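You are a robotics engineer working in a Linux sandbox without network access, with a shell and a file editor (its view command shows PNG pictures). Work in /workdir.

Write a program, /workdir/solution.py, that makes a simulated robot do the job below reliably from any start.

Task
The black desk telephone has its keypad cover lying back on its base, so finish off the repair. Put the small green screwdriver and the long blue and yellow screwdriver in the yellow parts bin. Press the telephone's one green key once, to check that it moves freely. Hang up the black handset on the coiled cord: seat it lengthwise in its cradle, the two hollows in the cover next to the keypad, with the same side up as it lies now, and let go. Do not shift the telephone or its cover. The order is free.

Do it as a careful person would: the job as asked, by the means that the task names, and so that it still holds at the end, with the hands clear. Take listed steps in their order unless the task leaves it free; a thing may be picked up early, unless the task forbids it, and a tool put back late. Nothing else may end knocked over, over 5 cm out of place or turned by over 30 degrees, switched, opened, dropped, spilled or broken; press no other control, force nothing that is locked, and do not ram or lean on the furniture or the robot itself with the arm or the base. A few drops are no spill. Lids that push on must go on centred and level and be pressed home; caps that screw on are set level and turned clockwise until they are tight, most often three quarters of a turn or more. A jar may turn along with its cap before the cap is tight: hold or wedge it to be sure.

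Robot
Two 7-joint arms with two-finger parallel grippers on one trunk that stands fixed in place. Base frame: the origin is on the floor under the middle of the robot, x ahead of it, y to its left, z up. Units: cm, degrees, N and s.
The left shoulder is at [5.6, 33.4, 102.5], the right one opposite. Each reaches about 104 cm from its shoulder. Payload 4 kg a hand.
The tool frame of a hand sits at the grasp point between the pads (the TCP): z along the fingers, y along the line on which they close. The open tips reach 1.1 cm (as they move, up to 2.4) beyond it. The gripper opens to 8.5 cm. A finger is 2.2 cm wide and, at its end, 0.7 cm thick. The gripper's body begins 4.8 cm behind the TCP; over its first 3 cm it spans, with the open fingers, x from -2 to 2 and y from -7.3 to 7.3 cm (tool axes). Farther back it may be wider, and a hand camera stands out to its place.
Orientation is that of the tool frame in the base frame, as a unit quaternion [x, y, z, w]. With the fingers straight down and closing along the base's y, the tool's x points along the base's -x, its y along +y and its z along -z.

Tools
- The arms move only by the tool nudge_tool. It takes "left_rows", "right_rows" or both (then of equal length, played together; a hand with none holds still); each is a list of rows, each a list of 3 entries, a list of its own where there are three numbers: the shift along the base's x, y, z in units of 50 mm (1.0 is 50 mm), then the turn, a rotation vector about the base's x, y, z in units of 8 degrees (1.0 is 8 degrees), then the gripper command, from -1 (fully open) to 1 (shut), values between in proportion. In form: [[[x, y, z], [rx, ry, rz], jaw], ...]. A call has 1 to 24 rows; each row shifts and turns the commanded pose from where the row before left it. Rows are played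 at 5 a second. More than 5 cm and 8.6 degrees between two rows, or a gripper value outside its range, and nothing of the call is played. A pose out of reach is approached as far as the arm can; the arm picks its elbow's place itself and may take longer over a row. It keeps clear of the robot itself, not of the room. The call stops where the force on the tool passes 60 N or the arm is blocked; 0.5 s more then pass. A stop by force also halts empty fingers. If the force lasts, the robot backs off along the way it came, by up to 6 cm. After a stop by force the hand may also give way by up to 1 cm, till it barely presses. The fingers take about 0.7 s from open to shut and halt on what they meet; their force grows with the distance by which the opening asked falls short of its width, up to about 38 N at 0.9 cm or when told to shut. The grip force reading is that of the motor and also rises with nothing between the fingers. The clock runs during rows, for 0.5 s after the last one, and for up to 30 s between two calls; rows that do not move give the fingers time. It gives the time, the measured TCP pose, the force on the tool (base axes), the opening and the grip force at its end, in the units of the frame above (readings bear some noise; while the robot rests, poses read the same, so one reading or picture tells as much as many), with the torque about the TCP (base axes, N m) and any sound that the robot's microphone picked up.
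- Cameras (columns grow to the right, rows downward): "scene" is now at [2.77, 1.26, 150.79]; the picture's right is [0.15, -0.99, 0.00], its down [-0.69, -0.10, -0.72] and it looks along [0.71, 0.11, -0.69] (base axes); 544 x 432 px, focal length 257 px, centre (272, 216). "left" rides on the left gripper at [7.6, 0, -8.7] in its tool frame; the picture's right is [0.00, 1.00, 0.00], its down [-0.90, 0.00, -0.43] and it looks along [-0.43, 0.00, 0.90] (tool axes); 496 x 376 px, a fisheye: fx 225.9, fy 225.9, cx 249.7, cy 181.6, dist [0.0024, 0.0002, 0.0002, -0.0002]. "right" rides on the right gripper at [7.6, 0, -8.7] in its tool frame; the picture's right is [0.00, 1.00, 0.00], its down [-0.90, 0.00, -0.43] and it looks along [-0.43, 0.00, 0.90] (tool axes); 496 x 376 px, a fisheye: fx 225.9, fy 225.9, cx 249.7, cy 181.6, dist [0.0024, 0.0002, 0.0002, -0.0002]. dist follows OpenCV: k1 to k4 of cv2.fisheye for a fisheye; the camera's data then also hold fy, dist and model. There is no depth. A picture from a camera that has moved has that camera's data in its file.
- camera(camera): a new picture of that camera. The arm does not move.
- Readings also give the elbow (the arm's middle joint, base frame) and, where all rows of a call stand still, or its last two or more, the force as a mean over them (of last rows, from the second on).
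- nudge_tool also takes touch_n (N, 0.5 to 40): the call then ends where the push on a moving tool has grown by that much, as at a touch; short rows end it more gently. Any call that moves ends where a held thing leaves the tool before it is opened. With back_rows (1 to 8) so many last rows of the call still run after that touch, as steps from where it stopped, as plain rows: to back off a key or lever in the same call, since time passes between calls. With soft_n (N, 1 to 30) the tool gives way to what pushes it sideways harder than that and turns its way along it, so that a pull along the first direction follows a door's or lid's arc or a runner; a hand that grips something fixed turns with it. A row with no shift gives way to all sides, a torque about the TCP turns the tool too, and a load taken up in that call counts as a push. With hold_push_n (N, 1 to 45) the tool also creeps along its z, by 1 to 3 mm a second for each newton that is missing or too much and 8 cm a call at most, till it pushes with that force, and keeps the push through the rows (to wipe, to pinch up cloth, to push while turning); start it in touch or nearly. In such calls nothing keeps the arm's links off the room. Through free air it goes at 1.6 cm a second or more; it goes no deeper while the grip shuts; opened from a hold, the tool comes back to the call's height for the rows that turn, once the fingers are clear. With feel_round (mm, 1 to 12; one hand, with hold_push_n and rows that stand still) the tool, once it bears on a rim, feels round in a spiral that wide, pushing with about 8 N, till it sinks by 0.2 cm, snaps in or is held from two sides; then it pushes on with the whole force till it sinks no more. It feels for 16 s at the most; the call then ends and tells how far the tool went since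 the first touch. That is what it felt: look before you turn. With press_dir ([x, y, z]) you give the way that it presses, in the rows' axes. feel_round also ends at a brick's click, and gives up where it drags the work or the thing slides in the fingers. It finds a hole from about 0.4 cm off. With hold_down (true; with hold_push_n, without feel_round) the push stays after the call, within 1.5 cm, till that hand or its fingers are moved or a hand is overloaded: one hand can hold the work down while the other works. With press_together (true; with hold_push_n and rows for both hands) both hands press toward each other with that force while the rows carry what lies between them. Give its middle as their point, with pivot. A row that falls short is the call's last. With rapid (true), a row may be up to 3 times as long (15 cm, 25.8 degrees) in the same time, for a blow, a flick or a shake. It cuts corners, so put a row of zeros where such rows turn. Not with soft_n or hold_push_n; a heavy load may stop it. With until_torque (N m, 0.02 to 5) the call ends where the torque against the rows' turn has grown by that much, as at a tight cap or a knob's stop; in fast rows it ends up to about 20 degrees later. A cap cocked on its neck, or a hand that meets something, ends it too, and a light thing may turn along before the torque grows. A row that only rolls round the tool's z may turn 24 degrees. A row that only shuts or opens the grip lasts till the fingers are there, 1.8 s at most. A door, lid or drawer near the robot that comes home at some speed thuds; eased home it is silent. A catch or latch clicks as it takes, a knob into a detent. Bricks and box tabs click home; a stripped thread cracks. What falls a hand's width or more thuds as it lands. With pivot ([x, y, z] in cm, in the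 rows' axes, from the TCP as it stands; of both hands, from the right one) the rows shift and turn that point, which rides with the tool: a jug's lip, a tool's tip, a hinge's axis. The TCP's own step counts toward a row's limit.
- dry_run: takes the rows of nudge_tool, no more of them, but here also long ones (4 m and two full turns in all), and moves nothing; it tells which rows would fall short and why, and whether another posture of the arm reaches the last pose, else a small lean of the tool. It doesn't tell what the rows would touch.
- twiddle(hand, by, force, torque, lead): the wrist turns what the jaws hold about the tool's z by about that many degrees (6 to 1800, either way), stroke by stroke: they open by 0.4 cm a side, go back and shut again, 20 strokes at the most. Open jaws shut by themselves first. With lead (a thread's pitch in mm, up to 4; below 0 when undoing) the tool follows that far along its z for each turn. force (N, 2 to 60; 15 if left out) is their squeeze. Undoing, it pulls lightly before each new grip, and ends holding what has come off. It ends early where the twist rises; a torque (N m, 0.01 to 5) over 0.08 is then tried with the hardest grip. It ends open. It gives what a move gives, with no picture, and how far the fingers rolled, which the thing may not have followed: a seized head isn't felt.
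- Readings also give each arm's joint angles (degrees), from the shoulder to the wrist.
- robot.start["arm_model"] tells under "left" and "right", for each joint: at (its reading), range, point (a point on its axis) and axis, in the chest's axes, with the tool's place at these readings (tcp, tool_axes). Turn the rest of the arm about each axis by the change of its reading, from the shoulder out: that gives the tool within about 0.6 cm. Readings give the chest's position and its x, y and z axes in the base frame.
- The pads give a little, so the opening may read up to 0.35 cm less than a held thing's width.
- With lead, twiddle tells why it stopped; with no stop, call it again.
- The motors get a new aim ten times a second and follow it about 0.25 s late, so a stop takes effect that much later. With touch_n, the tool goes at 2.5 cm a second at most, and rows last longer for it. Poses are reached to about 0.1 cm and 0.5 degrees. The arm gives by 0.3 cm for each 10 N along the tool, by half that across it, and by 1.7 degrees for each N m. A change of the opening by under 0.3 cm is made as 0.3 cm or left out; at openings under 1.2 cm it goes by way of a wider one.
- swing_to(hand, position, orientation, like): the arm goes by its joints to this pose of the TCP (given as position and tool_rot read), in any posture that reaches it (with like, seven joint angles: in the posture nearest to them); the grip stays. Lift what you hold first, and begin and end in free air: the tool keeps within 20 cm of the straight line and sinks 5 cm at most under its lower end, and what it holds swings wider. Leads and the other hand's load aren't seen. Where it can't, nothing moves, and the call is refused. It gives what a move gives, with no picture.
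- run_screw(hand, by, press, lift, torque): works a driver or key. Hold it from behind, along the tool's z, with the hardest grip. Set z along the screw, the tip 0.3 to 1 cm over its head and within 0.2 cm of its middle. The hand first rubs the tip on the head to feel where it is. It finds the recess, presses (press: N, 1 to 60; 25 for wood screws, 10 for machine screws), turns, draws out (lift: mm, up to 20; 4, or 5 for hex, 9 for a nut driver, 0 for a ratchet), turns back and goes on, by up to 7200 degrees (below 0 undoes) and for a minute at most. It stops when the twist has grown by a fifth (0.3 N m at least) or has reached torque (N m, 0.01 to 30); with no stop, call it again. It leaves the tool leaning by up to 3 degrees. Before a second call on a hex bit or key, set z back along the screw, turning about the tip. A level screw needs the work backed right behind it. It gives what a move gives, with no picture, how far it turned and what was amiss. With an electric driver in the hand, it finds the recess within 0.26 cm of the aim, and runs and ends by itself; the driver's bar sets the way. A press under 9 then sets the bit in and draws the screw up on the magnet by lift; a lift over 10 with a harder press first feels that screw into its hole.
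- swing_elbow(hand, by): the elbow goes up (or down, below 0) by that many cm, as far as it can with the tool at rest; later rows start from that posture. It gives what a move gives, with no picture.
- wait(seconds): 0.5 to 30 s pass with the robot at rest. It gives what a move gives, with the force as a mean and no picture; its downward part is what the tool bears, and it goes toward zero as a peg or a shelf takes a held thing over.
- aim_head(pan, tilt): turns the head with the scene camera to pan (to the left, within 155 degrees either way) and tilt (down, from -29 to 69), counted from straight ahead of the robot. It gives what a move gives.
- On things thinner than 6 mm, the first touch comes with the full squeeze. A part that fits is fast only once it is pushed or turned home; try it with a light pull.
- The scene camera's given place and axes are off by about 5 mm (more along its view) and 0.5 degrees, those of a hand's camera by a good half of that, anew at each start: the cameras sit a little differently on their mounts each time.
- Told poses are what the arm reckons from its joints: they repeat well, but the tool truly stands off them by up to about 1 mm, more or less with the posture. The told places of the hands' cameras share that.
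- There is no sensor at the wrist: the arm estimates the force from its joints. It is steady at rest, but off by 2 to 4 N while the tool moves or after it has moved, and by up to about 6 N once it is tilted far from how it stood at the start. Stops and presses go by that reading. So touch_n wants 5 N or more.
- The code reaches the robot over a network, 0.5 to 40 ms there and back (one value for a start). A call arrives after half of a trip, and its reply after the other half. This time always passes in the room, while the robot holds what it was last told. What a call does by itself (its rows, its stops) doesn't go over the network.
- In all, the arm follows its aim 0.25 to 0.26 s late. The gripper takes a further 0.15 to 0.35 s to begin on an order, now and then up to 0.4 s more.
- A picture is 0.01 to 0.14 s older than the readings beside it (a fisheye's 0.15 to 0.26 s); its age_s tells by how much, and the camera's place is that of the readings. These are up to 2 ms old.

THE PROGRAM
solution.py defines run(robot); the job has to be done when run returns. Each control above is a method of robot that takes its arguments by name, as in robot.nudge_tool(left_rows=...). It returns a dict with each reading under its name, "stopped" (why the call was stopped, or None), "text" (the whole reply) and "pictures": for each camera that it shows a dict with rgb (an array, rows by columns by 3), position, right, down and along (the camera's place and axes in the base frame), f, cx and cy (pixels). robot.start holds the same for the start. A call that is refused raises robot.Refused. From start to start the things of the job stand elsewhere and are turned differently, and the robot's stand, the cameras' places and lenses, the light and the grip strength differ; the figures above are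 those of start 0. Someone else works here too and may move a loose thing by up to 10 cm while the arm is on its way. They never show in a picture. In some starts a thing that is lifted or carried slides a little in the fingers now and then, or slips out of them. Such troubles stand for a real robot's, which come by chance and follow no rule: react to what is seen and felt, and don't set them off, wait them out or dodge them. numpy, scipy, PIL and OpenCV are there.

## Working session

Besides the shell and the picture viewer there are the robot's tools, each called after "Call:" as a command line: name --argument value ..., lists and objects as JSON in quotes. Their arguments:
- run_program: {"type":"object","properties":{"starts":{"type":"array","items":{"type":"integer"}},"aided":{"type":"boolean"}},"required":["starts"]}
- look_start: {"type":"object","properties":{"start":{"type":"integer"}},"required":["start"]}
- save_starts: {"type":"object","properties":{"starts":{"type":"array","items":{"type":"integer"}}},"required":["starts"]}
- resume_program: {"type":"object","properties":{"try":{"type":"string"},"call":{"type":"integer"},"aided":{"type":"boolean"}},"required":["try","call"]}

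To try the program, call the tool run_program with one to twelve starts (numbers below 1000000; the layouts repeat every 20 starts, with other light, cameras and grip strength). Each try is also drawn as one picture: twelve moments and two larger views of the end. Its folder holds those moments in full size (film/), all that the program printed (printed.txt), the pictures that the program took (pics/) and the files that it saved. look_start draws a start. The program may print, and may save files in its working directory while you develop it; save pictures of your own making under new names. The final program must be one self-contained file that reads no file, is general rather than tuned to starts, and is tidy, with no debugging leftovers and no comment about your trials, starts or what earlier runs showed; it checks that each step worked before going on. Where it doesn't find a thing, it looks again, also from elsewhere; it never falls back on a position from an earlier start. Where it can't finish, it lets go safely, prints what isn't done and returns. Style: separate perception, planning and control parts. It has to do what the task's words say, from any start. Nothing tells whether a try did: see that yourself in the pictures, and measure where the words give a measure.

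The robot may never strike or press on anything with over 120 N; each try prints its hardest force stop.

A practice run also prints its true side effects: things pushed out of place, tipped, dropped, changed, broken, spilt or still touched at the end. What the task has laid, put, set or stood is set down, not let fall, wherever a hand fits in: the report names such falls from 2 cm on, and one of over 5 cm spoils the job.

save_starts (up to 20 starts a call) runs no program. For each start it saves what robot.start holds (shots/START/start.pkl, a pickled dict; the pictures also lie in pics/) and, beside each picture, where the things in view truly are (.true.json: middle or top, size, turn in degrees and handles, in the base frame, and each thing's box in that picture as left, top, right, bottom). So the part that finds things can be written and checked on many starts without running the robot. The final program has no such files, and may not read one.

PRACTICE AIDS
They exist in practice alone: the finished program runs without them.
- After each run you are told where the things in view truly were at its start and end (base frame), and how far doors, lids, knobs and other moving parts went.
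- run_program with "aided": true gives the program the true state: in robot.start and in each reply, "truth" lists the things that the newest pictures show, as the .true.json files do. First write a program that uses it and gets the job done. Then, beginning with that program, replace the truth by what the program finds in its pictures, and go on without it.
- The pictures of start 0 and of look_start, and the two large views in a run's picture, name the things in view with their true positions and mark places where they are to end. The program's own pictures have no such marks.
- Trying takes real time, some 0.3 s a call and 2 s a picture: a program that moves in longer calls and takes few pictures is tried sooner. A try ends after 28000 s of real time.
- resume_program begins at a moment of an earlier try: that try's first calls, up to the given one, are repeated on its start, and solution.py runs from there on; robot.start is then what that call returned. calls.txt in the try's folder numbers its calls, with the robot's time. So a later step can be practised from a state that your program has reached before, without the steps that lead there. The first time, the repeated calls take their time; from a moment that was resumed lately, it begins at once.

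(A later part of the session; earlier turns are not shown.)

View /workdir/view/a.png

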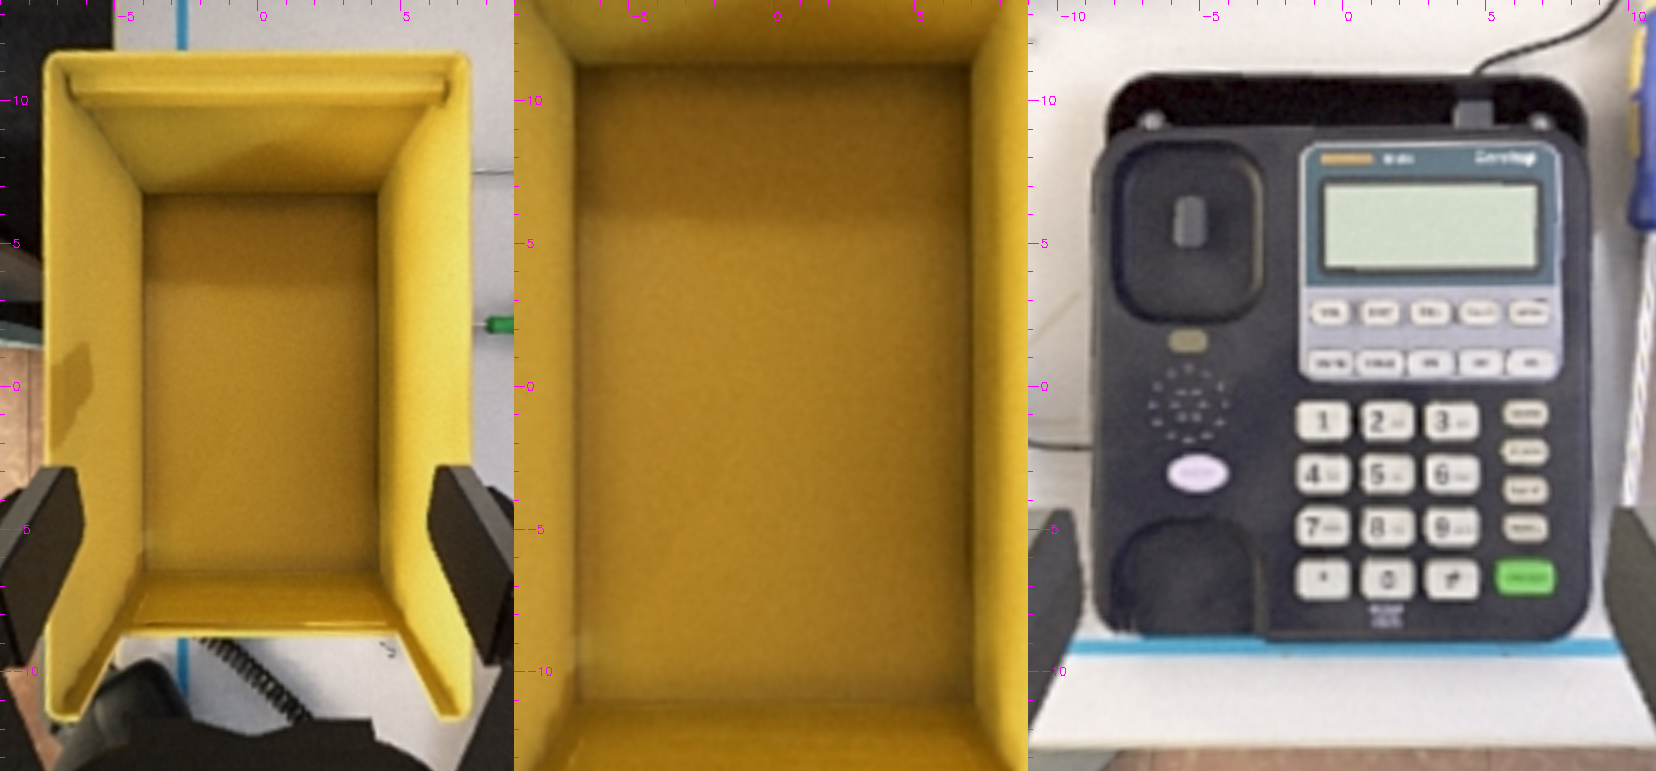

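```bash
cd /workdir && ls -la . dev runs view 2>/dev/null | head -120 && cat dev/geo.py dev/kin.py dev/motion.py dev/mont.py
```

```text
.:
total 36
drwxr-xr-x  8 agent agent 4096 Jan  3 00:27 .
drwxr-xr-x 22 root  root  4096 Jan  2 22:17 ..
drwxr-xr-x  2 agent agent 4096 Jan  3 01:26 dev
drwxr-xr-x  2 agent agent 4096 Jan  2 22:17 pics
drwxr-xr-x  8 agent agent 4096 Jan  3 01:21 runs
drwxr-xr-x 22 agent agent 4096 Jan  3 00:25 shots
-rw-r--r--  1 agent agent 2638 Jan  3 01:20 solution.py
drwxr-xr-x  3 agent agent 4096 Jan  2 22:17 start0
drwxr-xr-x  2 agent agent 4096 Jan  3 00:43 view

dev:
total 56
drwxr-xr-x 2 agent agent 4096 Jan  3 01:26 .
drwxr-xr-x 8 agent agent 4096 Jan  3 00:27 ..
-rw-r--r-- 1 agent agent 2785 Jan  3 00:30 geo.py
-rw-r--r-- 1 agent agent 1578 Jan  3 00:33 kin.py
-rw-r--r-- 1 agent agent  900 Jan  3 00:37 m1.py
-rw-r--r-- 1 agent agent 1040 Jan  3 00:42 m2.py
-rw-r--r-- 1 agent agent 1666 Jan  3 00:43 m3.py
-rw-r--r-- 1 agent agent 1292 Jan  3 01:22 m4.py
-rw-r--r-- 1 agent agent 1814 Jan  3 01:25 m5.py
-rw-r--r-- 1 agent agent 2058 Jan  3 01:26 m6.py
-rw-r--r-- 1 agent agent  535 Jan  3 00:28 mont.py
-rw-r--r-- 1 agent agent 1467 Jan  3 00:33 motion.py
-rw-r--r-- 1 agent agent  176 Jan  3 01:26 mount2L.npy
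-rw-r--r-- 1 agent agent  611 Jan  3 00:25 summ.py

runs:
total 32
drwxr-xr-x 8 agent agent 4096 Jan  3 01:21 .
drwxr-xr-x 8 agent agent 4096 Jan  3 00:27 ..
drwxr-xr-x 3 agent agent 4096 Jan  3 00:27 002_start5
drwxr-xr-x 4 agent agent 4096 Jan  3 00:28 003_start0
drwxr-xr-x 4 agent agent 4096 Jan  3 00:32 004_start2
drwxr-xr-x 4 agent agent 4096 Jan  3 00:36 005_start2
drwxr-xr-x 4 agent agent 4096 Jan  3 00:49 006_start5
drwxr-xr-x 4 agent agent 4096 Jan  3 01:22 007_start5

view:
total 16668
drwxr-xr-x 2 agent agent    4096 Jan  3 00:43 .
drwxr-xr-x 8 agent agent    4096 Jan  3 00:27 ..
-rw-r--r-- 1 agent agent 1023272 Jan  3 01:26 a.png
-rw-r--r-- 1 agent agent 1033829 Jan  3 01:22 b.png
-rw-r--r-- 1 agent agent  267592 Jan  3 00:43 max_left.png
-rw-r--r-- 1 agent agent  291799 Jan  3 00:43 max_right.png
-rw-r--r-- 1 agent agent  194846 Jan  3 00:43 mean_left.png
-rw-r--r-- 1 agent agent  199324 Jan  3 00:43 mean_right.png
-rw-r--r-- 1 agent agent 2734979 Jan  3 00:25 scenes0.png
-rw-r--r-- 1 agent agent 2735585 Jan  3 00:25 scenes1.png
-rw-r--r-- 1 agent agent 2787379 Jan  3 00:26 scenes2.png
-rw-r--r-- 1 agent agent 2840464 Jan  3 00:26 scenes3.png
-rw-r--r-- 1 agent agent 2931775 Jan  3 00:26 scenes4.png
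import numpy as np, cv2, json, pickle
from PIL import Image
class Cam:
    def __init__(s,d,rgb=None):
        s.p=np.array(d['position'],float)
        M=np.array([d['right'],d['down'],d['along']],float)
        u,_,vt=np.linalg.svd(M); s.M=u@vt
        s.f=d['f']; s.fy=d.get('fy',d['f']); s.cx=d['cx']; s.cy=d['cy']
        s.fish=d.get('model')=='fisheye'; s.k=np.array(d.get('dist',[0,0,0,0]),float)
        s.rgb=d['rgb'] if rgb is None else rgb
    def project(s,P):
        q=(np.asarray(P,float)-s.p)@s.M.T
        if s.fish:
            r=np.hypot(q[...,0],q[...,1])+1e-12; t=np.arctan2(r,q[...,2]); t2=t*t
            g=t*(1+t2*(s.k[0]+t2*(s.k[1]+t2*(s.k[2]+t2*s.k[3]))))/r
        else: g=1/np.maximum(q[...,2],1e-3)
        return np.stack([s.cx+s.f*g*q[...,0],s.cy+s.fy*g*q[...,1]],-1)
    def ray(s,uv):
        uv=np.asarray(uv,float); x=(uv[...,0]-s.cx)/s.f; y=(uv[...,1]-s.cy)/s.fy
        if s.fish:
            d=np.hypot(x,y)+1e-12; t=d.copy()
            for _ in range(4):
                t2=t*t; t=d/(1+t2*(s.k[0]+t2*(s.k[1]+t2*(s.k[2]+t2*s.k[3]))))
            q=np.stack([x/d*np.sin(t),y/d*np.sin(t),np.cos(t)],-1)
        else:
            q=np.stack([x,y,np.ones_like(x)],-1); q/=np.linalg.norm(q,axis=-1,keepdims=True)
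        return q@s.M
    def plane(s,uv,z):
        r=s.ray(uv); return s.p+r*((z-s.p[2])/r[...,2])[...,None]
    def patch(s,o,ex,ey,nx,ny):
        j,i=np.meshgrid(np.arange(nx),np.arange(ny))
        P=np.array(o)+j[...,None]*np.array(ex)+i[...,None]*np.array(ey)
        uv=s.project(P).astype(np.float32)
        return cv2.remap(s.rgb,uv[...,0],uv[...,1],cv2.INTER_CUBIC)
def load(path):
    return Cam(json.load(open(path[:-4]+'.json')),np.array(Image.open(path).convert('RGB')))
def tri(cams,uvs):
    A=np.zeros((3,3)); b=np.zeros(3)
    for c,uv in zip(cams,uvs):
        r=c.ray(np.array(uv,float)); Q=np.eye(3)-np.outer(r,r); A+=Q; b+=Q@c.p
    P=np.linalg.solve(A,b)
    return P,[np.round(c.project(P)-uv,1) for c,uv in zip(cams,uvs)]
def ortho(c,centre,yaw,w,h,res,z=None,grid=True,slope=0.0):
    """top view: picture's right = local x (yaw), up = local y"""
    a=np.radians(yaw); ex=np.array([np.cos(a),np.sin(a),0]); ey=np.array([-np.sin(a),np.cos(a),slope])
    o=np.array(centre,float)-ex*w/2+ey*h/2
    im=c.patch(o,ex*res,-ey*res,int(w/res),int(h/res))
    if grid:
        for k in range(-int(w/2),int(w/2)+1):
            x=int(round((k+w/2)/res)); cv2.line(im,(x,0),(x,10 if k%5==0 else 4),(255,0,255),1)
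            if k%5==0: cv2.putText(im,str(k),(x+2,20),0,0.4,(255,0,255),1)
        for k in range(-int(h/2),int(h/2)+1):
            y=int(round((h/2-k)/res)); cv2.line(im,(0,y),(10 if k%5==0 else 4,y),(255,0,255),1)
            if k%5==0: cv2.putText(im,str(k),(12,y+4),0,0.4,(255,0,255),1)
    return im
import numpy as np
from scipy.spatial.transform import Rotation as Rot
def spin(axis, ang):
    x,y,z=axis; c,s=np.cos(ang),np.sin(ang); C=1-c
    return np.array([[c+x*x*C,x*y*C-z*s,x*z*C+y*s],[y*x*C+z*s,c+y*y*C,y*z*C-x*s],[z*x*C-y*s,z*y*C+x*s,c+z*z*C]])
class Chain:
    def __init__(s,start,side):
        m=start['arm_model'][side]; A=np.array(start['chest axes']).T; o=np.array(start['chest position'])
        s.at=np.radians(m['at']); s.lim=np.radians(m['range'])
        s.pt=np.array(m['point'])@A.T+o; s.ax=np.array(m['axis'])@A.T; s.ax/=np.linalg.norm(s.ax,axis=1)[:,None]
        s.tcp=A@np.array(m['tcp'])+o; s.R=Rot.from_matrix(A@np.array(m['tool_axes']).T).as_matrix()
    def fk(s,q):
        R=np.eye(3); t=np.zeros(3); P=[]; X=[]
        for i in range(7):
            P.append(R@s.pt[i]+t); X.append(R@s.ax[i])
            Q=spin(s.ax[i],q[i]-s.at[i]); t=R@(s.pt[i]-Q@s.pt[i])+t; R=R@Q
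        return R@s.tcp+t,R@s.R,np.array(P),np.array(X)
    def ik(s,p,R,q,pref=None,it=60):
        q=np.array(q,float)
        for k in range(it):
            c,Rc,P,X=s.fk(q)
            e=np.r_[(p-c)/30,Rot.from_matrix(R@Rc.T).as_rotvec()]
            J=np.vstack([np.cross(X,c-P).T/30,X.T])
            Ji=J.T@np.linalg.inv(J@J.T+1e-3*np.eye(6)); d=Ji@e
            if pref is not None and k<it-10:
                g=np.zeros(7); g[2]=pref-q[2]; d+=0.5*(np.eye(7)-Ji@J)@g
            d*=min(1,0.4/(np.abs(d).max()+1e-9)); q=np.clip(q+d,s.lim[:,0],s.lim[:,1])
        c,Rc,P,X=s.fk(q)
        return q,np.linalg.norm(p-c),np.degrees(Rot.from_matrix(R@Rc.T).magnitude())
import numpy as np
from scipy.spatial.transform import Rotation as Rot
def pose(yaw,pitch=0,roll=0):
    a=np.radians(yaw); h=np.array([np.cos(a),np.sin(a),0]); t=np.radians(pitch)
    z=h*np.sin(t)-np.array([0,0,1])*np.cos(t); x=h*np.cos(t)+np.array([0,0,1])*np.sin(t)
    return Rot.from_rotvec(h*np.radians(roll))*Rot.from_matrix(np.stack([x,np.cross(z,x),z],1))
class Arm:
    def __init__(s, robot, side, state):
        s.robot=robot; s.side=side; s.st=state; s.jaw=-1.0
    @property
    def p(s): return np.array(s.st[0][s.side+'_position'])
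    @property
    def R(s): return Rot.from_quat(s.st[0][s.side+'_tool_rot'])
    def rows(s,p,R,jaw=None,step=4.5,turn=7.5):
        jaw=s.jaw if jaw is None else jaw
        d=np.array(p,float)-s.p; rv=(R*s.R.inv()).as_rotvec(degrees=True)
        n=max(1,int(np.ceil(max(np.linalg.norm(d)/step,np.linalg.norm(rv)/turn))))
        return [[list(d/n/5),list(rv/n/8),jaw] for _ in range(n)]
    def go(s,p,R,jaw=None,step=4.5,turn=7.5,**kw):
        rows=s.rows(p,R,jaw,step,turn)
        if jaw is not None: s.jaw=jaw
        for i in range(0,len(rows),24):
            r=s.robot.nudge_tool(**{s.side+'_rows':rows[i:i+24]},**kw); s.st[0]=r
            if r['stopped']: print('stopped',r['stopped']); break
        return r
def brief(r,s):
    print(r['clock'],r[s+'_position'],r[s+'_joint angles'],r[s+'_elbow'],r[s+'_wrist_force'],r[s+'_grip_width'],r['stopped'],[l for l in r['text'].split('\n') if 'reach' in l])
import sys
from PIL import Image, ImageDraw
out=sys.argv[1]; cols=int(sys.argv[2]); sc=float(sys.argv[3]); fs=sys.argv[4:]
ims=[Image.open(f).convert('RGB') for f in fs]
w=int(max(i.width for i in ims)*sc); h=int(max(i.height for i in ims)*sc)
rows=(len(ims)+cols-1)//cols
m=Image.new('RGB',(w*cols,h*rows))
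for k,i in enumerate(ims):
    j=i.resize((int(i.width*sc),int(i.height*sc)),Image.LANCZOS)
    ImageDraw.Draw(j).text((3,3),'/'.join(fs[k].split('/')[-3:]),fill=(255,255,0))
    m.paste(j,((k%cols)*w,(k//cols)*h))
m.save(out)
```

View /workdir/start0/pics/000_scene.png

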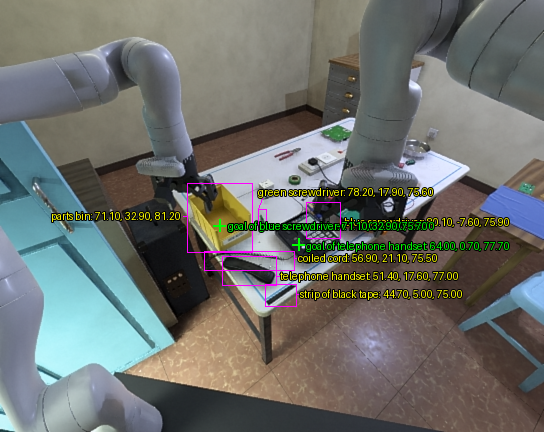

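```bash
cd /workdir && cat solution.py && cat dev/m5.py dev/m6.py dev/summ.py && python dev/summ.py | head -70; python dev/mont.py view/a.png 3 1.0 runs/003_start0/pics/020_scene.png runs/007_start5/pics/007_scene.png runs/005_start2/pics/007_scene.png runs/005_start2/pics/033_left.png runs/005_start2/pics/010_left.png runs/004_start2/pics/078_right.png runs/005_start2/pics/058_left.png runs/005_start2/pics/071_left.png runs/007_start5/pics/035_left.png
```

```text
import numpy as np
from scipy.spatial.transform import Rotation as Rot
def pose(yaw,pitch=0,roll=0):
    a=np.radians(yaw); h=np.array([np.cos(a),np.sin(a),0]); t=np.radians(pitch)
    z=h*np.sin(t)-np.array([0,0,1])*np.cos(t); x=h*np.cos(t)+np.array([0,0,1])*np.sin(t)
    return Rot.from_rotvec(h*np.radians(roll))*Rot.from_matrix(np.stack([x,np.cross(z,x),z],1))
class Arm:
    def __init__(s, robot, side, state):
        s.robot=robot; s.side=side; s.st=state; s.jaw=-1.0
    @property
    def p(s): return np.array(s.st[0][s.side+'_position'])
    @property
    def R(s): return Rot.from_quat(s.st[0][s.side+'_tool_rot'])
    def rows(s,p,R,jaw=None,step=4.5,turn=7.5):
        jaw=s.jaw if jaw is None else jaw
        d=np.array(p,float)-s.p; rv=(R*s.R.inv()).as_rotvec(degrees=True)
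        n=max(1,int(np.ceil(max(np.linalg.norm(d)/step,np.linalg.norm(rv)/turn))))
        return [[list(d/n/5),list(rv/n/8),jaw] for _ in range(n)]
    def go(s,p,R,jaw=None,step=4.5,turn=7.5,**kw):
        rows=s.rows(p,R,jaw,step,turn)
        if jaw is not None: s.jaw=jaw
        for i in range(0,len(rows),24):
            r=s.robot.nudge_tool(**{s.side+'_rows':rows[i:i+24]},**kw); s.st[0]=r
            if r['stopped']: print('stopped',r['stopped']); break
        return r
def brief(r,s):
    print(r['clock'],r[s+'_position'],r[s+'_joint angles'],r[s+'_elbow'],r[s+'_wrist_force'],r[s+'_grip_width'],r['stopped'],[l for l in r['text'].split('\n') if 'reach' in l])
def run(robot):
    st=[robot.start]
    L=Arm(robot,'left',st); R=Arm(robot,'right',st)
    def swing(A,p,Rr,like):
        t=st[0]['clock']
        r=robot.swing_to(hand=A.side,position=p,orientation=list(Rr.as_quat()),like=like); st[0]=r; brief(r,A.side); print('   took',r['clock']-t)
    r=L.go([26,26,118],pose(180,0)); brief(r,'left')
    r=R.go([26,-26,118],pose(180,0)); brief(r,'right')
    swing(L,[26,26,118],pose(0,0),[20,-10,0,95,0,95,-20])
    swing(R,[26,-26,118],pose(0,0),[20,-10,0,95,0,95,-20])
    robot.camera(camera='scene'); robot.camera(camera='left')
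    swing(R,[55,-12,100],pose(0,0),[23,33,0,70,0,77,-23])
    swing(L,[55,22,112],pose(-90,0),[13,25,0,60,0,95,77])
    r=L.go([55,12,100],pose(-90,65)); brief(r,'left')
    for hd,j in ((0,-1),(90,-1),(90,-0.37),(90,0.37),(90,1)):
        r=R.go([55,-12,95],pose(hd,0),jaw=j); r=robot.wait(seconds=1.0); st[0]=r; brief(r,'right'); print(r['right_tool_rot'])
        robot.camera(camera='left')
    r=L.go([55,22,112],pose(-90,0)); brief(r,'left')
    swing(R,[26,-26,118],pose(0,0),[20,-10,0,95,0,95,-20])
    swing(L,[68,26,104],pose(0,25),[7,35,0,60,0,60,-7])
    robot.camera(camera='left')
import sys; sys.path.insert(0,'dev')
from geo import *
from scipy import ndimage as ndi
np.set_printoptions(precision=2,suppress=True,linewidth=170)
P='runs/005_start2/pics/'; Q='runs/004_start2/pics/'
def prof(f,centre,yaw,kind,zs):
    c=load(f); a=np.radians(yaw); ex=np.array([np.cos(a),np.sin(a),-0.052]); ey=np.array([-np.sin(a),np.cos(a),0]); res=0.02
    im=c.patch(np.array(centre)-ex*12.5-ey*2.5,ex*res,ey*res,int(14.5/res+200),int(5/res)).astype(float)
    r,g,b=im[...,0],im[...,1],im[...,2]; mx=im.max(2); mn=im.min(2)
    if kind=='blue': m=((b-np.maximum(r,g))>35)|((np.minimum(r,g)-b)>45)
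    else: m=(im.mean(2)<125)
    m=ndi.binary_fill_holes(ndi.binary_closing(m,iterations=8))
    l,n=ndi.label(m); m=l==l[125,int((12.5+zs)/res)]
    xs=np.where(m.any(0))[0]; x0,x1=xs[0]*res-12.5,xs[-1]*res-12.5
    st=np.r_[0.1,0.3,0.6,np.arange(1,x1-x0,0.5)]
    print(f[-13:],'ends',round(x0,2),round(x1,2),'len',round(x1-x0,2),'mid',round(np.where(m)[0].mean()*res-2.5,2)); print('  ',np.array([m[:,int((x0+s+12.5)/res)].sum()*res/2 for s in st]))
for f in ('078','082','089','093'): prof(Q+f+'_right.png',[66,-14.7,75.9],-141,'blue',-6)
for f in ('021','071','074'): prof(P+f+'_left.png',[69.9,17.6,75.63],135,'green',-2)
# keys
for f in ('033','036','040','043'):
    c=load(P+f+'_left.png'); res=0.02
    im=ortho(c,[54.4,-9.3,78.9],-45,20,20,res,grid=False,slope=0.088).astype(float)
    m=ndi.binary_fill_holes(im.max(2)>125); m=ndi.binary_opening(m,iterations=5); l,n=ndi.label(m); out=[]
    for k,s in enumerate(ndi.find_objects(l)):
        yy,xx=np.where(l==k+1); A=len(xx)*res*res
        if 0.6<A<3: out.append((xx.mean()*res-10,10-yy.mean()*res,(s[1].stop-s[1].start)*res,(s[0].stop-s[0].start)*res))
    out=np.array(sorted(out,key=lambda p:(round(p[0]/1.1),p[1]))); print(f); print(out.T)
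import sys; sys.path.insert(0,'dev')
from geo import *
from scipy import ndimage as ndi
from scipy.optimize import least_squares
from scipy.spatial.transform import Rotation as Rot
import copy
np.set_printoptions(precision=2,suppress=True,linewidth=170)
P='runs/005_start2/pics/'
ex=np.array([.7071,-.7071,0]); ey=np.array([.7071,.7071,0]); O=np.array([54.4,-9.3,0])
K=[(x,y) for x in (-.72,1.49,3.68) for y in (-6.52,-4.72,-2.9,-1.09)]+[(6.18,y) for y in (-6.44,-4.75,-3.46,-2.15,-.84)]
K=np.array(K); W0=O+K[:,:1]*ex+K[:,1:]*ey+np.c_[0*K,78.9+.088*K[:,1]]
obs=[]
for f in ('033','036','040','043','047','050','054'):
    c=load(P+f+'_left.png'); res=0.02
    im=ortho(c,[54.4,-9.3,78.9],-45,20,20,res,grid=False,slope=0.088).astype(float)
    m=ndi.binary_fill_holes(im.max(2)>125); m=ndi.binary_opening(m,iterations=5); l,n=ndi.label(m)
    for k in range(n):
        yy,xx=np.where(l==k+1); A=len(xx)*res*res; p=np.array([xx.mean()*res-10,10-yy.mean()*res]); d=np.linalg.norm(K-p,axis=1); j=d.argmin()
        if d[j]<0.6 and ((j<12 and 1.7<A<2.6) or (j==12 and 1.4<A<2.4) or (j>12 and 0.8<A<1.4)):
            obs.append((c,j,c.project(O+p[0]*ex+p[1]*ey+[0,0,78.9+.088*p[1]])))
def fix(c,m):
    d=copy.copy(c); d.p=c.p+m[:3]@c.M; d.M=Rot.from_rotvec(m[3:6],degrees=True).as_matrix().T@c.M; return d
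def res_(v):
    W=W0+v[6:].reshape(-1,3); cs={}
    return np.r_[np.concatenate([cs.setdefault(id(c),fix(c,v[:6])).project(W[j])-uv for c,j,uv in obs])/0.5,v[:3]/0.5,v[3:6]/0.4]
r=least_squares(res_,np.zeros(6+W0.size),loss='soft_l1')
print(len(obs),'rms px',np.sqrt(np.mean(r.fun[:-6]**2))*.5,'mount',r.x[:6]); W=W0+r.x[6:].reshape(-1,3)-O
print(np.c_[W@ex,W@ey,W[:,2]].T)
np.save('dev/mount2L.npy',r.x[:6])
m=r.x[:6]
c=fix(load(P+'028_left.png'),m); c2=fix(load(P+'010_left.png'),m)
a=ortho(c,[56.9,25.8,87.5],-45,18,27,0.035)
b=ortho(c,[56.9,25.8,75.3],-45,18,27,0.035)
d=ortho(fix(load(P+'033_left.png'),m),[54.4,-9.3,78.6],-45,22,27,0.035,slope=0.088); d=(255*(d/255.)**0.7).astype(np.uint8)
Image.fromarray(np.hstack([a,b,d])).save('view/a.png')
import pickle, json, numpy as np
for i in range(20):
    s=pickle.load(open(f'shots/{i}/start.pkl','rb'))
    th={}
    for c in ['scene','left','right']:
        for t in json.load(open(f'shots/{i}/pics/000_{c}.true.json'))['things']:
            th.setdefault(t['name'],t)
    print(i,'L',s['left_position'],'R',s['right_position'],'head',s['head pan, tilt'],'chest',s['chest position'], 'f',s['pictures']['scene']['f'], s['pictures']['left']['f'])
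    for n,t in th.items():
        print('   ',n,t.get('centre',t.get('top')),t.get('size'),t.get('yaw'),t.get('tilt'),t.get('foot_top_z'),t.get('corners',''))
0 L [46.11, 28.75, 109.08] R [36.76, -8.03, 116.66] head [8.6, 44.0] chest [-0.0, -0.01, 102.48] f 256.6 225.9
    green screwdriver [78.2, 17.9, 75.6] [11.9, 1.5, 1.5] 23.0 3 [74.6, 76.7] 
    parts bin [71.1, 32.9, 81.2] [15.0, 23.5, 12.5] -45.0 0 [75.0, 87.5] 
    blue screwdriver [80.1, -7.6, 75.9] [22.0, 2.7, 2.7] -141.0 3 [73.9, 77.9] 
    telephone handset [51.4, 17.6, 77.0] [4.9, 19.2, 4.0] 166.0 0 [75.0, 79.0] 
    handset cradle [64.0, 0.7, 77.7] [5.4, 19.8] -45.0 None None 
    coiled cord [56.9, 21.1, 75.5] None None None None [[54.8, 33.3, 74.9], [51.3, 32.5, 74.5], [60.5, 2.5, 75.9], [60.5, 2.5, 75.9]]
    strip of black tape [44.7, 5.0, 75.0] [11.7, 1.8, 0.0] -45.0 0 [75.0, 75.0] 
1 L [38.14, 25.66, 118.48] R [45.12, -8.9, 109.64] head [21.0, 52.2] chest [0.01, -0.0, 102.47] f 209.7 225.9
    green screwdriver [77.4, 28.4, 75.6] [11.9, 1.5, 1.5] 36.0 3 [74.6, 76.7] 
    parts bin [64.0, 32.9, 81.2] [15.0, 23.5, 12.5] -45.0 0 [75.0, 87.5] 
    blue screwdriver [73.1, -7.6, 75.9] [22.0, 2.7, 2.7] -141.0 3 [73.9, 77.9] 
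    telephone handset [44.3, 17.6, 77.0] [4.9, 19.2, 4.0] 166.0 0 [75.0, 79.0] 
    handset cradle [56.9, 0.8, 77.7] [5.4, 19.8] -45.0 None None 
    star key [56.3, -6.4, 78.2] None None None None 
    seven key [57.6, -5.2, 78.3] None None None None 
    zero key [57.9, -8.0, 78.2] None None None None 
    four key [58.9, -3.9, 78.5] None None None None 
    five key [60.5, -5.4, 78.5] None None None None 
    one key [60.2, -2.6, 78.7] None None None None 
    six key [62.0, -7.0, 78.5] None None None None 
    telephone cover [61.5, -2.2, 78.0] [17.8, 18.4, 3.1] -45.0 0 [76.4, 79.5] 
    strip of black tape [37.7, 5.1, 75.0] [11.7, 1.8, 0.0] -45.0 0 [75.0, 75.0] 
    telephone base [63.1, -0.7, 76.7] [17.8, 18.4, 3.4] -46.0 0 [75.0, 78.4] 
    smartphone [73.7, -18.0, 79.5] [7.9, 1.1, 17.0] -40.0 90 [78.9, 80.0] 
2 L [42.6, 17.27, 113.84] R [42.0, -18.76, 115.42] head [-2.0, 65.0] chest [-0.03, 0.01, 102.48] f 238.6 225.9
    green screwdriver [69.9, 17.6, 75.6] [11.9, 1.5, 1.5] 135.0 3 [74.6, 76.7] 
    parts bin [56.9, 25.8, 81.2] [15.0, 23.5, 12.5] -45.0 0 [75.0, 87.5] 
    blue screwdriver [66.0, -14.7, 75.9] [22.0, 2.7, 2.7] -141.0 3 [73.9, 77.9] 
    telephone handset [37.2, 10.5, 77.0] [4.9, 19.2, 4.0] 166.0 0 [75.0, 79.0] 
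    handset cradle [49.8, -6.3, 77.7] [5.4, 19.8] -45.0 None None 
    star key [49.2, -13.5, 78.2] None None None None 
    zero key [50.8, -15.1, 78.2] None None None None 
    coiled cord [42.7, 14.0, 75.5] None None None None [[40.6, 26.2, 74.9], [37.2, 25.5, 74.5], [46.3, -4.6, 75.9], [46.3, -4.6, 75.9]]
    hash key [52.4, -16.7, 78.2] None None None None 
    telephone cover [54.4, -9.3, 78.0] [17.8, 18.4, 3.1] -45.0 0 [76.4, 79.5] 
    hook switch [54.7, -1.4, 78.6] None None None None 
    telephone base [56.1, -7.8, 76.7] [17.8, 18.4, 3.4] -46.0 0 [75.0, 78.4] 
    smartphone [66.7, -25.1, 79.5] [7.9, 1.1, 17.0] -40.0 90 [78.9, 80.0] 
    strip of black tape [30.6, -2.0, 75.0] [11.7, 1.8, 0.0] -45.0 0 [75.0, 75.0] 
3 L [36.75, 7.95, 117.42] R [45.0, -30.53, 110.81] head [-5.2, 53.2] chest [0.01, -0.0, 102.48] f 229.8 225.9
    green screwdriver [78.4, 0.2, 75.6] [11.9, 1.5, 1.5] 21.0 3 [74.6, 76.7] 
    parts bin [67.5, 15.2, 81.2] [15.0, 23.5, 12.5] -45.0 0 [75.0, 87.5] 
    blue screwdriver [76.6, -25.3, 75.9] [22.0, 2.7, 2.7] -141.0 3 [73.9, 77.9] 
    telephone handset [47.8, 0.0, 77.0] [4.9, 19.2, 4.0] 166.0 0 [75.0, 79.0] 
    handset cradle [60.4, -16.9, 77.7] [5.4, 19.8] -45.0 None None 
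    telephone cover [65.0, -19.8, 78.0] [17.8, 18.4, 3.1] -45.0 0 [76.4, 79.5] 
    strip of black tape [41.2, -12.6, 75.0] [11.7, 1.8, 0.0] -45.0 0 [75.0, 75.0] 
    telephone base [66.7, -18.3, 76.7] [17.8, 18.4, 3.4] -46.0 0 [75.0, 78.4] 
4 L [36.15, 28.45, 117.08] R [44.41, -11.9, 109.76] head [6.6, 48.7] chest [0.01, 0.0, 102.5] f 247.2 225.9
    green screwdriver [61.1, 13.8, 75.6] [11.9, 1.5, 1.5] -131.0 3 [74.6, 76.7] 
    parts bin [67.5, 36.4, 81.2] [15.0, 23.5, 12.5] -45.0 0 [75.0, 87.5] 
    blue screwdriver [76.6, -4.1, 75.9] [22.0, 2.7, 2.7] -141.0 3 [73.9, 77.9] 
    telephone handset [47.8, 21.2, 77.0] [4.9, 19.2, 4.0] 166.0 0 [75.0, 79.0] 
    handset cradle [60.4, 4.3, 77.7] [5.4, 19.8] -45.0 None None 
    telephone cover [65.0, 1.4, 78.0] [17.8, 18.4, 3.1] -45.0 0 [76.4, 79.5] 
    strip of black tape [41.2, 8.6, 75.0] [11.7, 1.8, 0.0] -45.0 0 [75.0, 75.0] 
    telephone base [66.7, 2.9, 76.7] [17.8, 18.4, 3.4] -46.0 0 [75.0, 78.4] 
    smartphone [77.3, -14.5, 79.5] [7.9, 1.1, 17.0] -40.0 90 [78.9, 80.0] 
5 L [30.17, 58.36, 118.17] R [34.47, -14.99, 117.77] head [13.2, 52.2] chest [-0.01, 0.0, 102.48] f 240.3 225.9
    parts bin [64.0, 25.8, 81.2] [15.0, 23.5, 12.5] -45.0 0 [75.0, 87.5] 
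    blue screwdriver [73.1, -14.7, 75.9] [22.0, 2.7, 2.7] -141.0 3 [73.9, 77.9] 
    telephone handset [44.3, 10.5, 77.0] [4.9, 19.2, 4.0] 166.0 0 [75.0, 79.0] 
    handset cradle [56.9, -6.3, 77.7] [5.4, 19.8] -45.0 None None 
    blue door [18.7, 85.4, 102.9] None None None None 
    strip of black tape [37.7, -2.0, 75.0] [11.7, 1.8, 0.0] -45.0 0 [75.0, 75.0] 
6 L [35.92, 11.22, 115.0] R [42.43, -17.53, 113.07] head [6.9, 54.1] chest [0.0, 0.0, 102.48] f 281.7 225.9
    green screwdriver [70.0, 5.5, 75.6] [11.9, 1.5, 1.5] -71.0 3 [74.6, 76.7] 
    parts bin [60.4, 22.3, 81.2] [15.0, 23.5, 12.5] -45.0 0 [75.0, 87.5] 
    blue screwdriver [69.5, -18.2, 75.9] [22.0, 2.7, 2.7] -141.0 3 [73.9, 77.9] Traceback (most recent call last):
  File "/workdir/dev/summ.py", line 8, in <module>
    print(i,'L',s['left_position'],'R',s['right_position'],'head',s['head pan, tilt'],'chest',s['chest position'], 'f',s['pictures']['scene']['f'], s['pictures']['left']['f'])
    ~~~~~^^^^^^^^^^^^^^^^^^^^^^^^^^^^^^^^^^^^^^^^^^^^^^^^^^^^^^^^^^^^^^^^^^^^^^^^^^^^^^^^^^^^^^^^^^^^^^^^^^^^^^^^^^^^^^^^^^^^^^^^^^^^^^^^^^^^^^^^^^^^^^^^^^^^^^^^^^^^^^^^^^^^^^
BrokenPipeError: [Errno 32] Broken pipe
```

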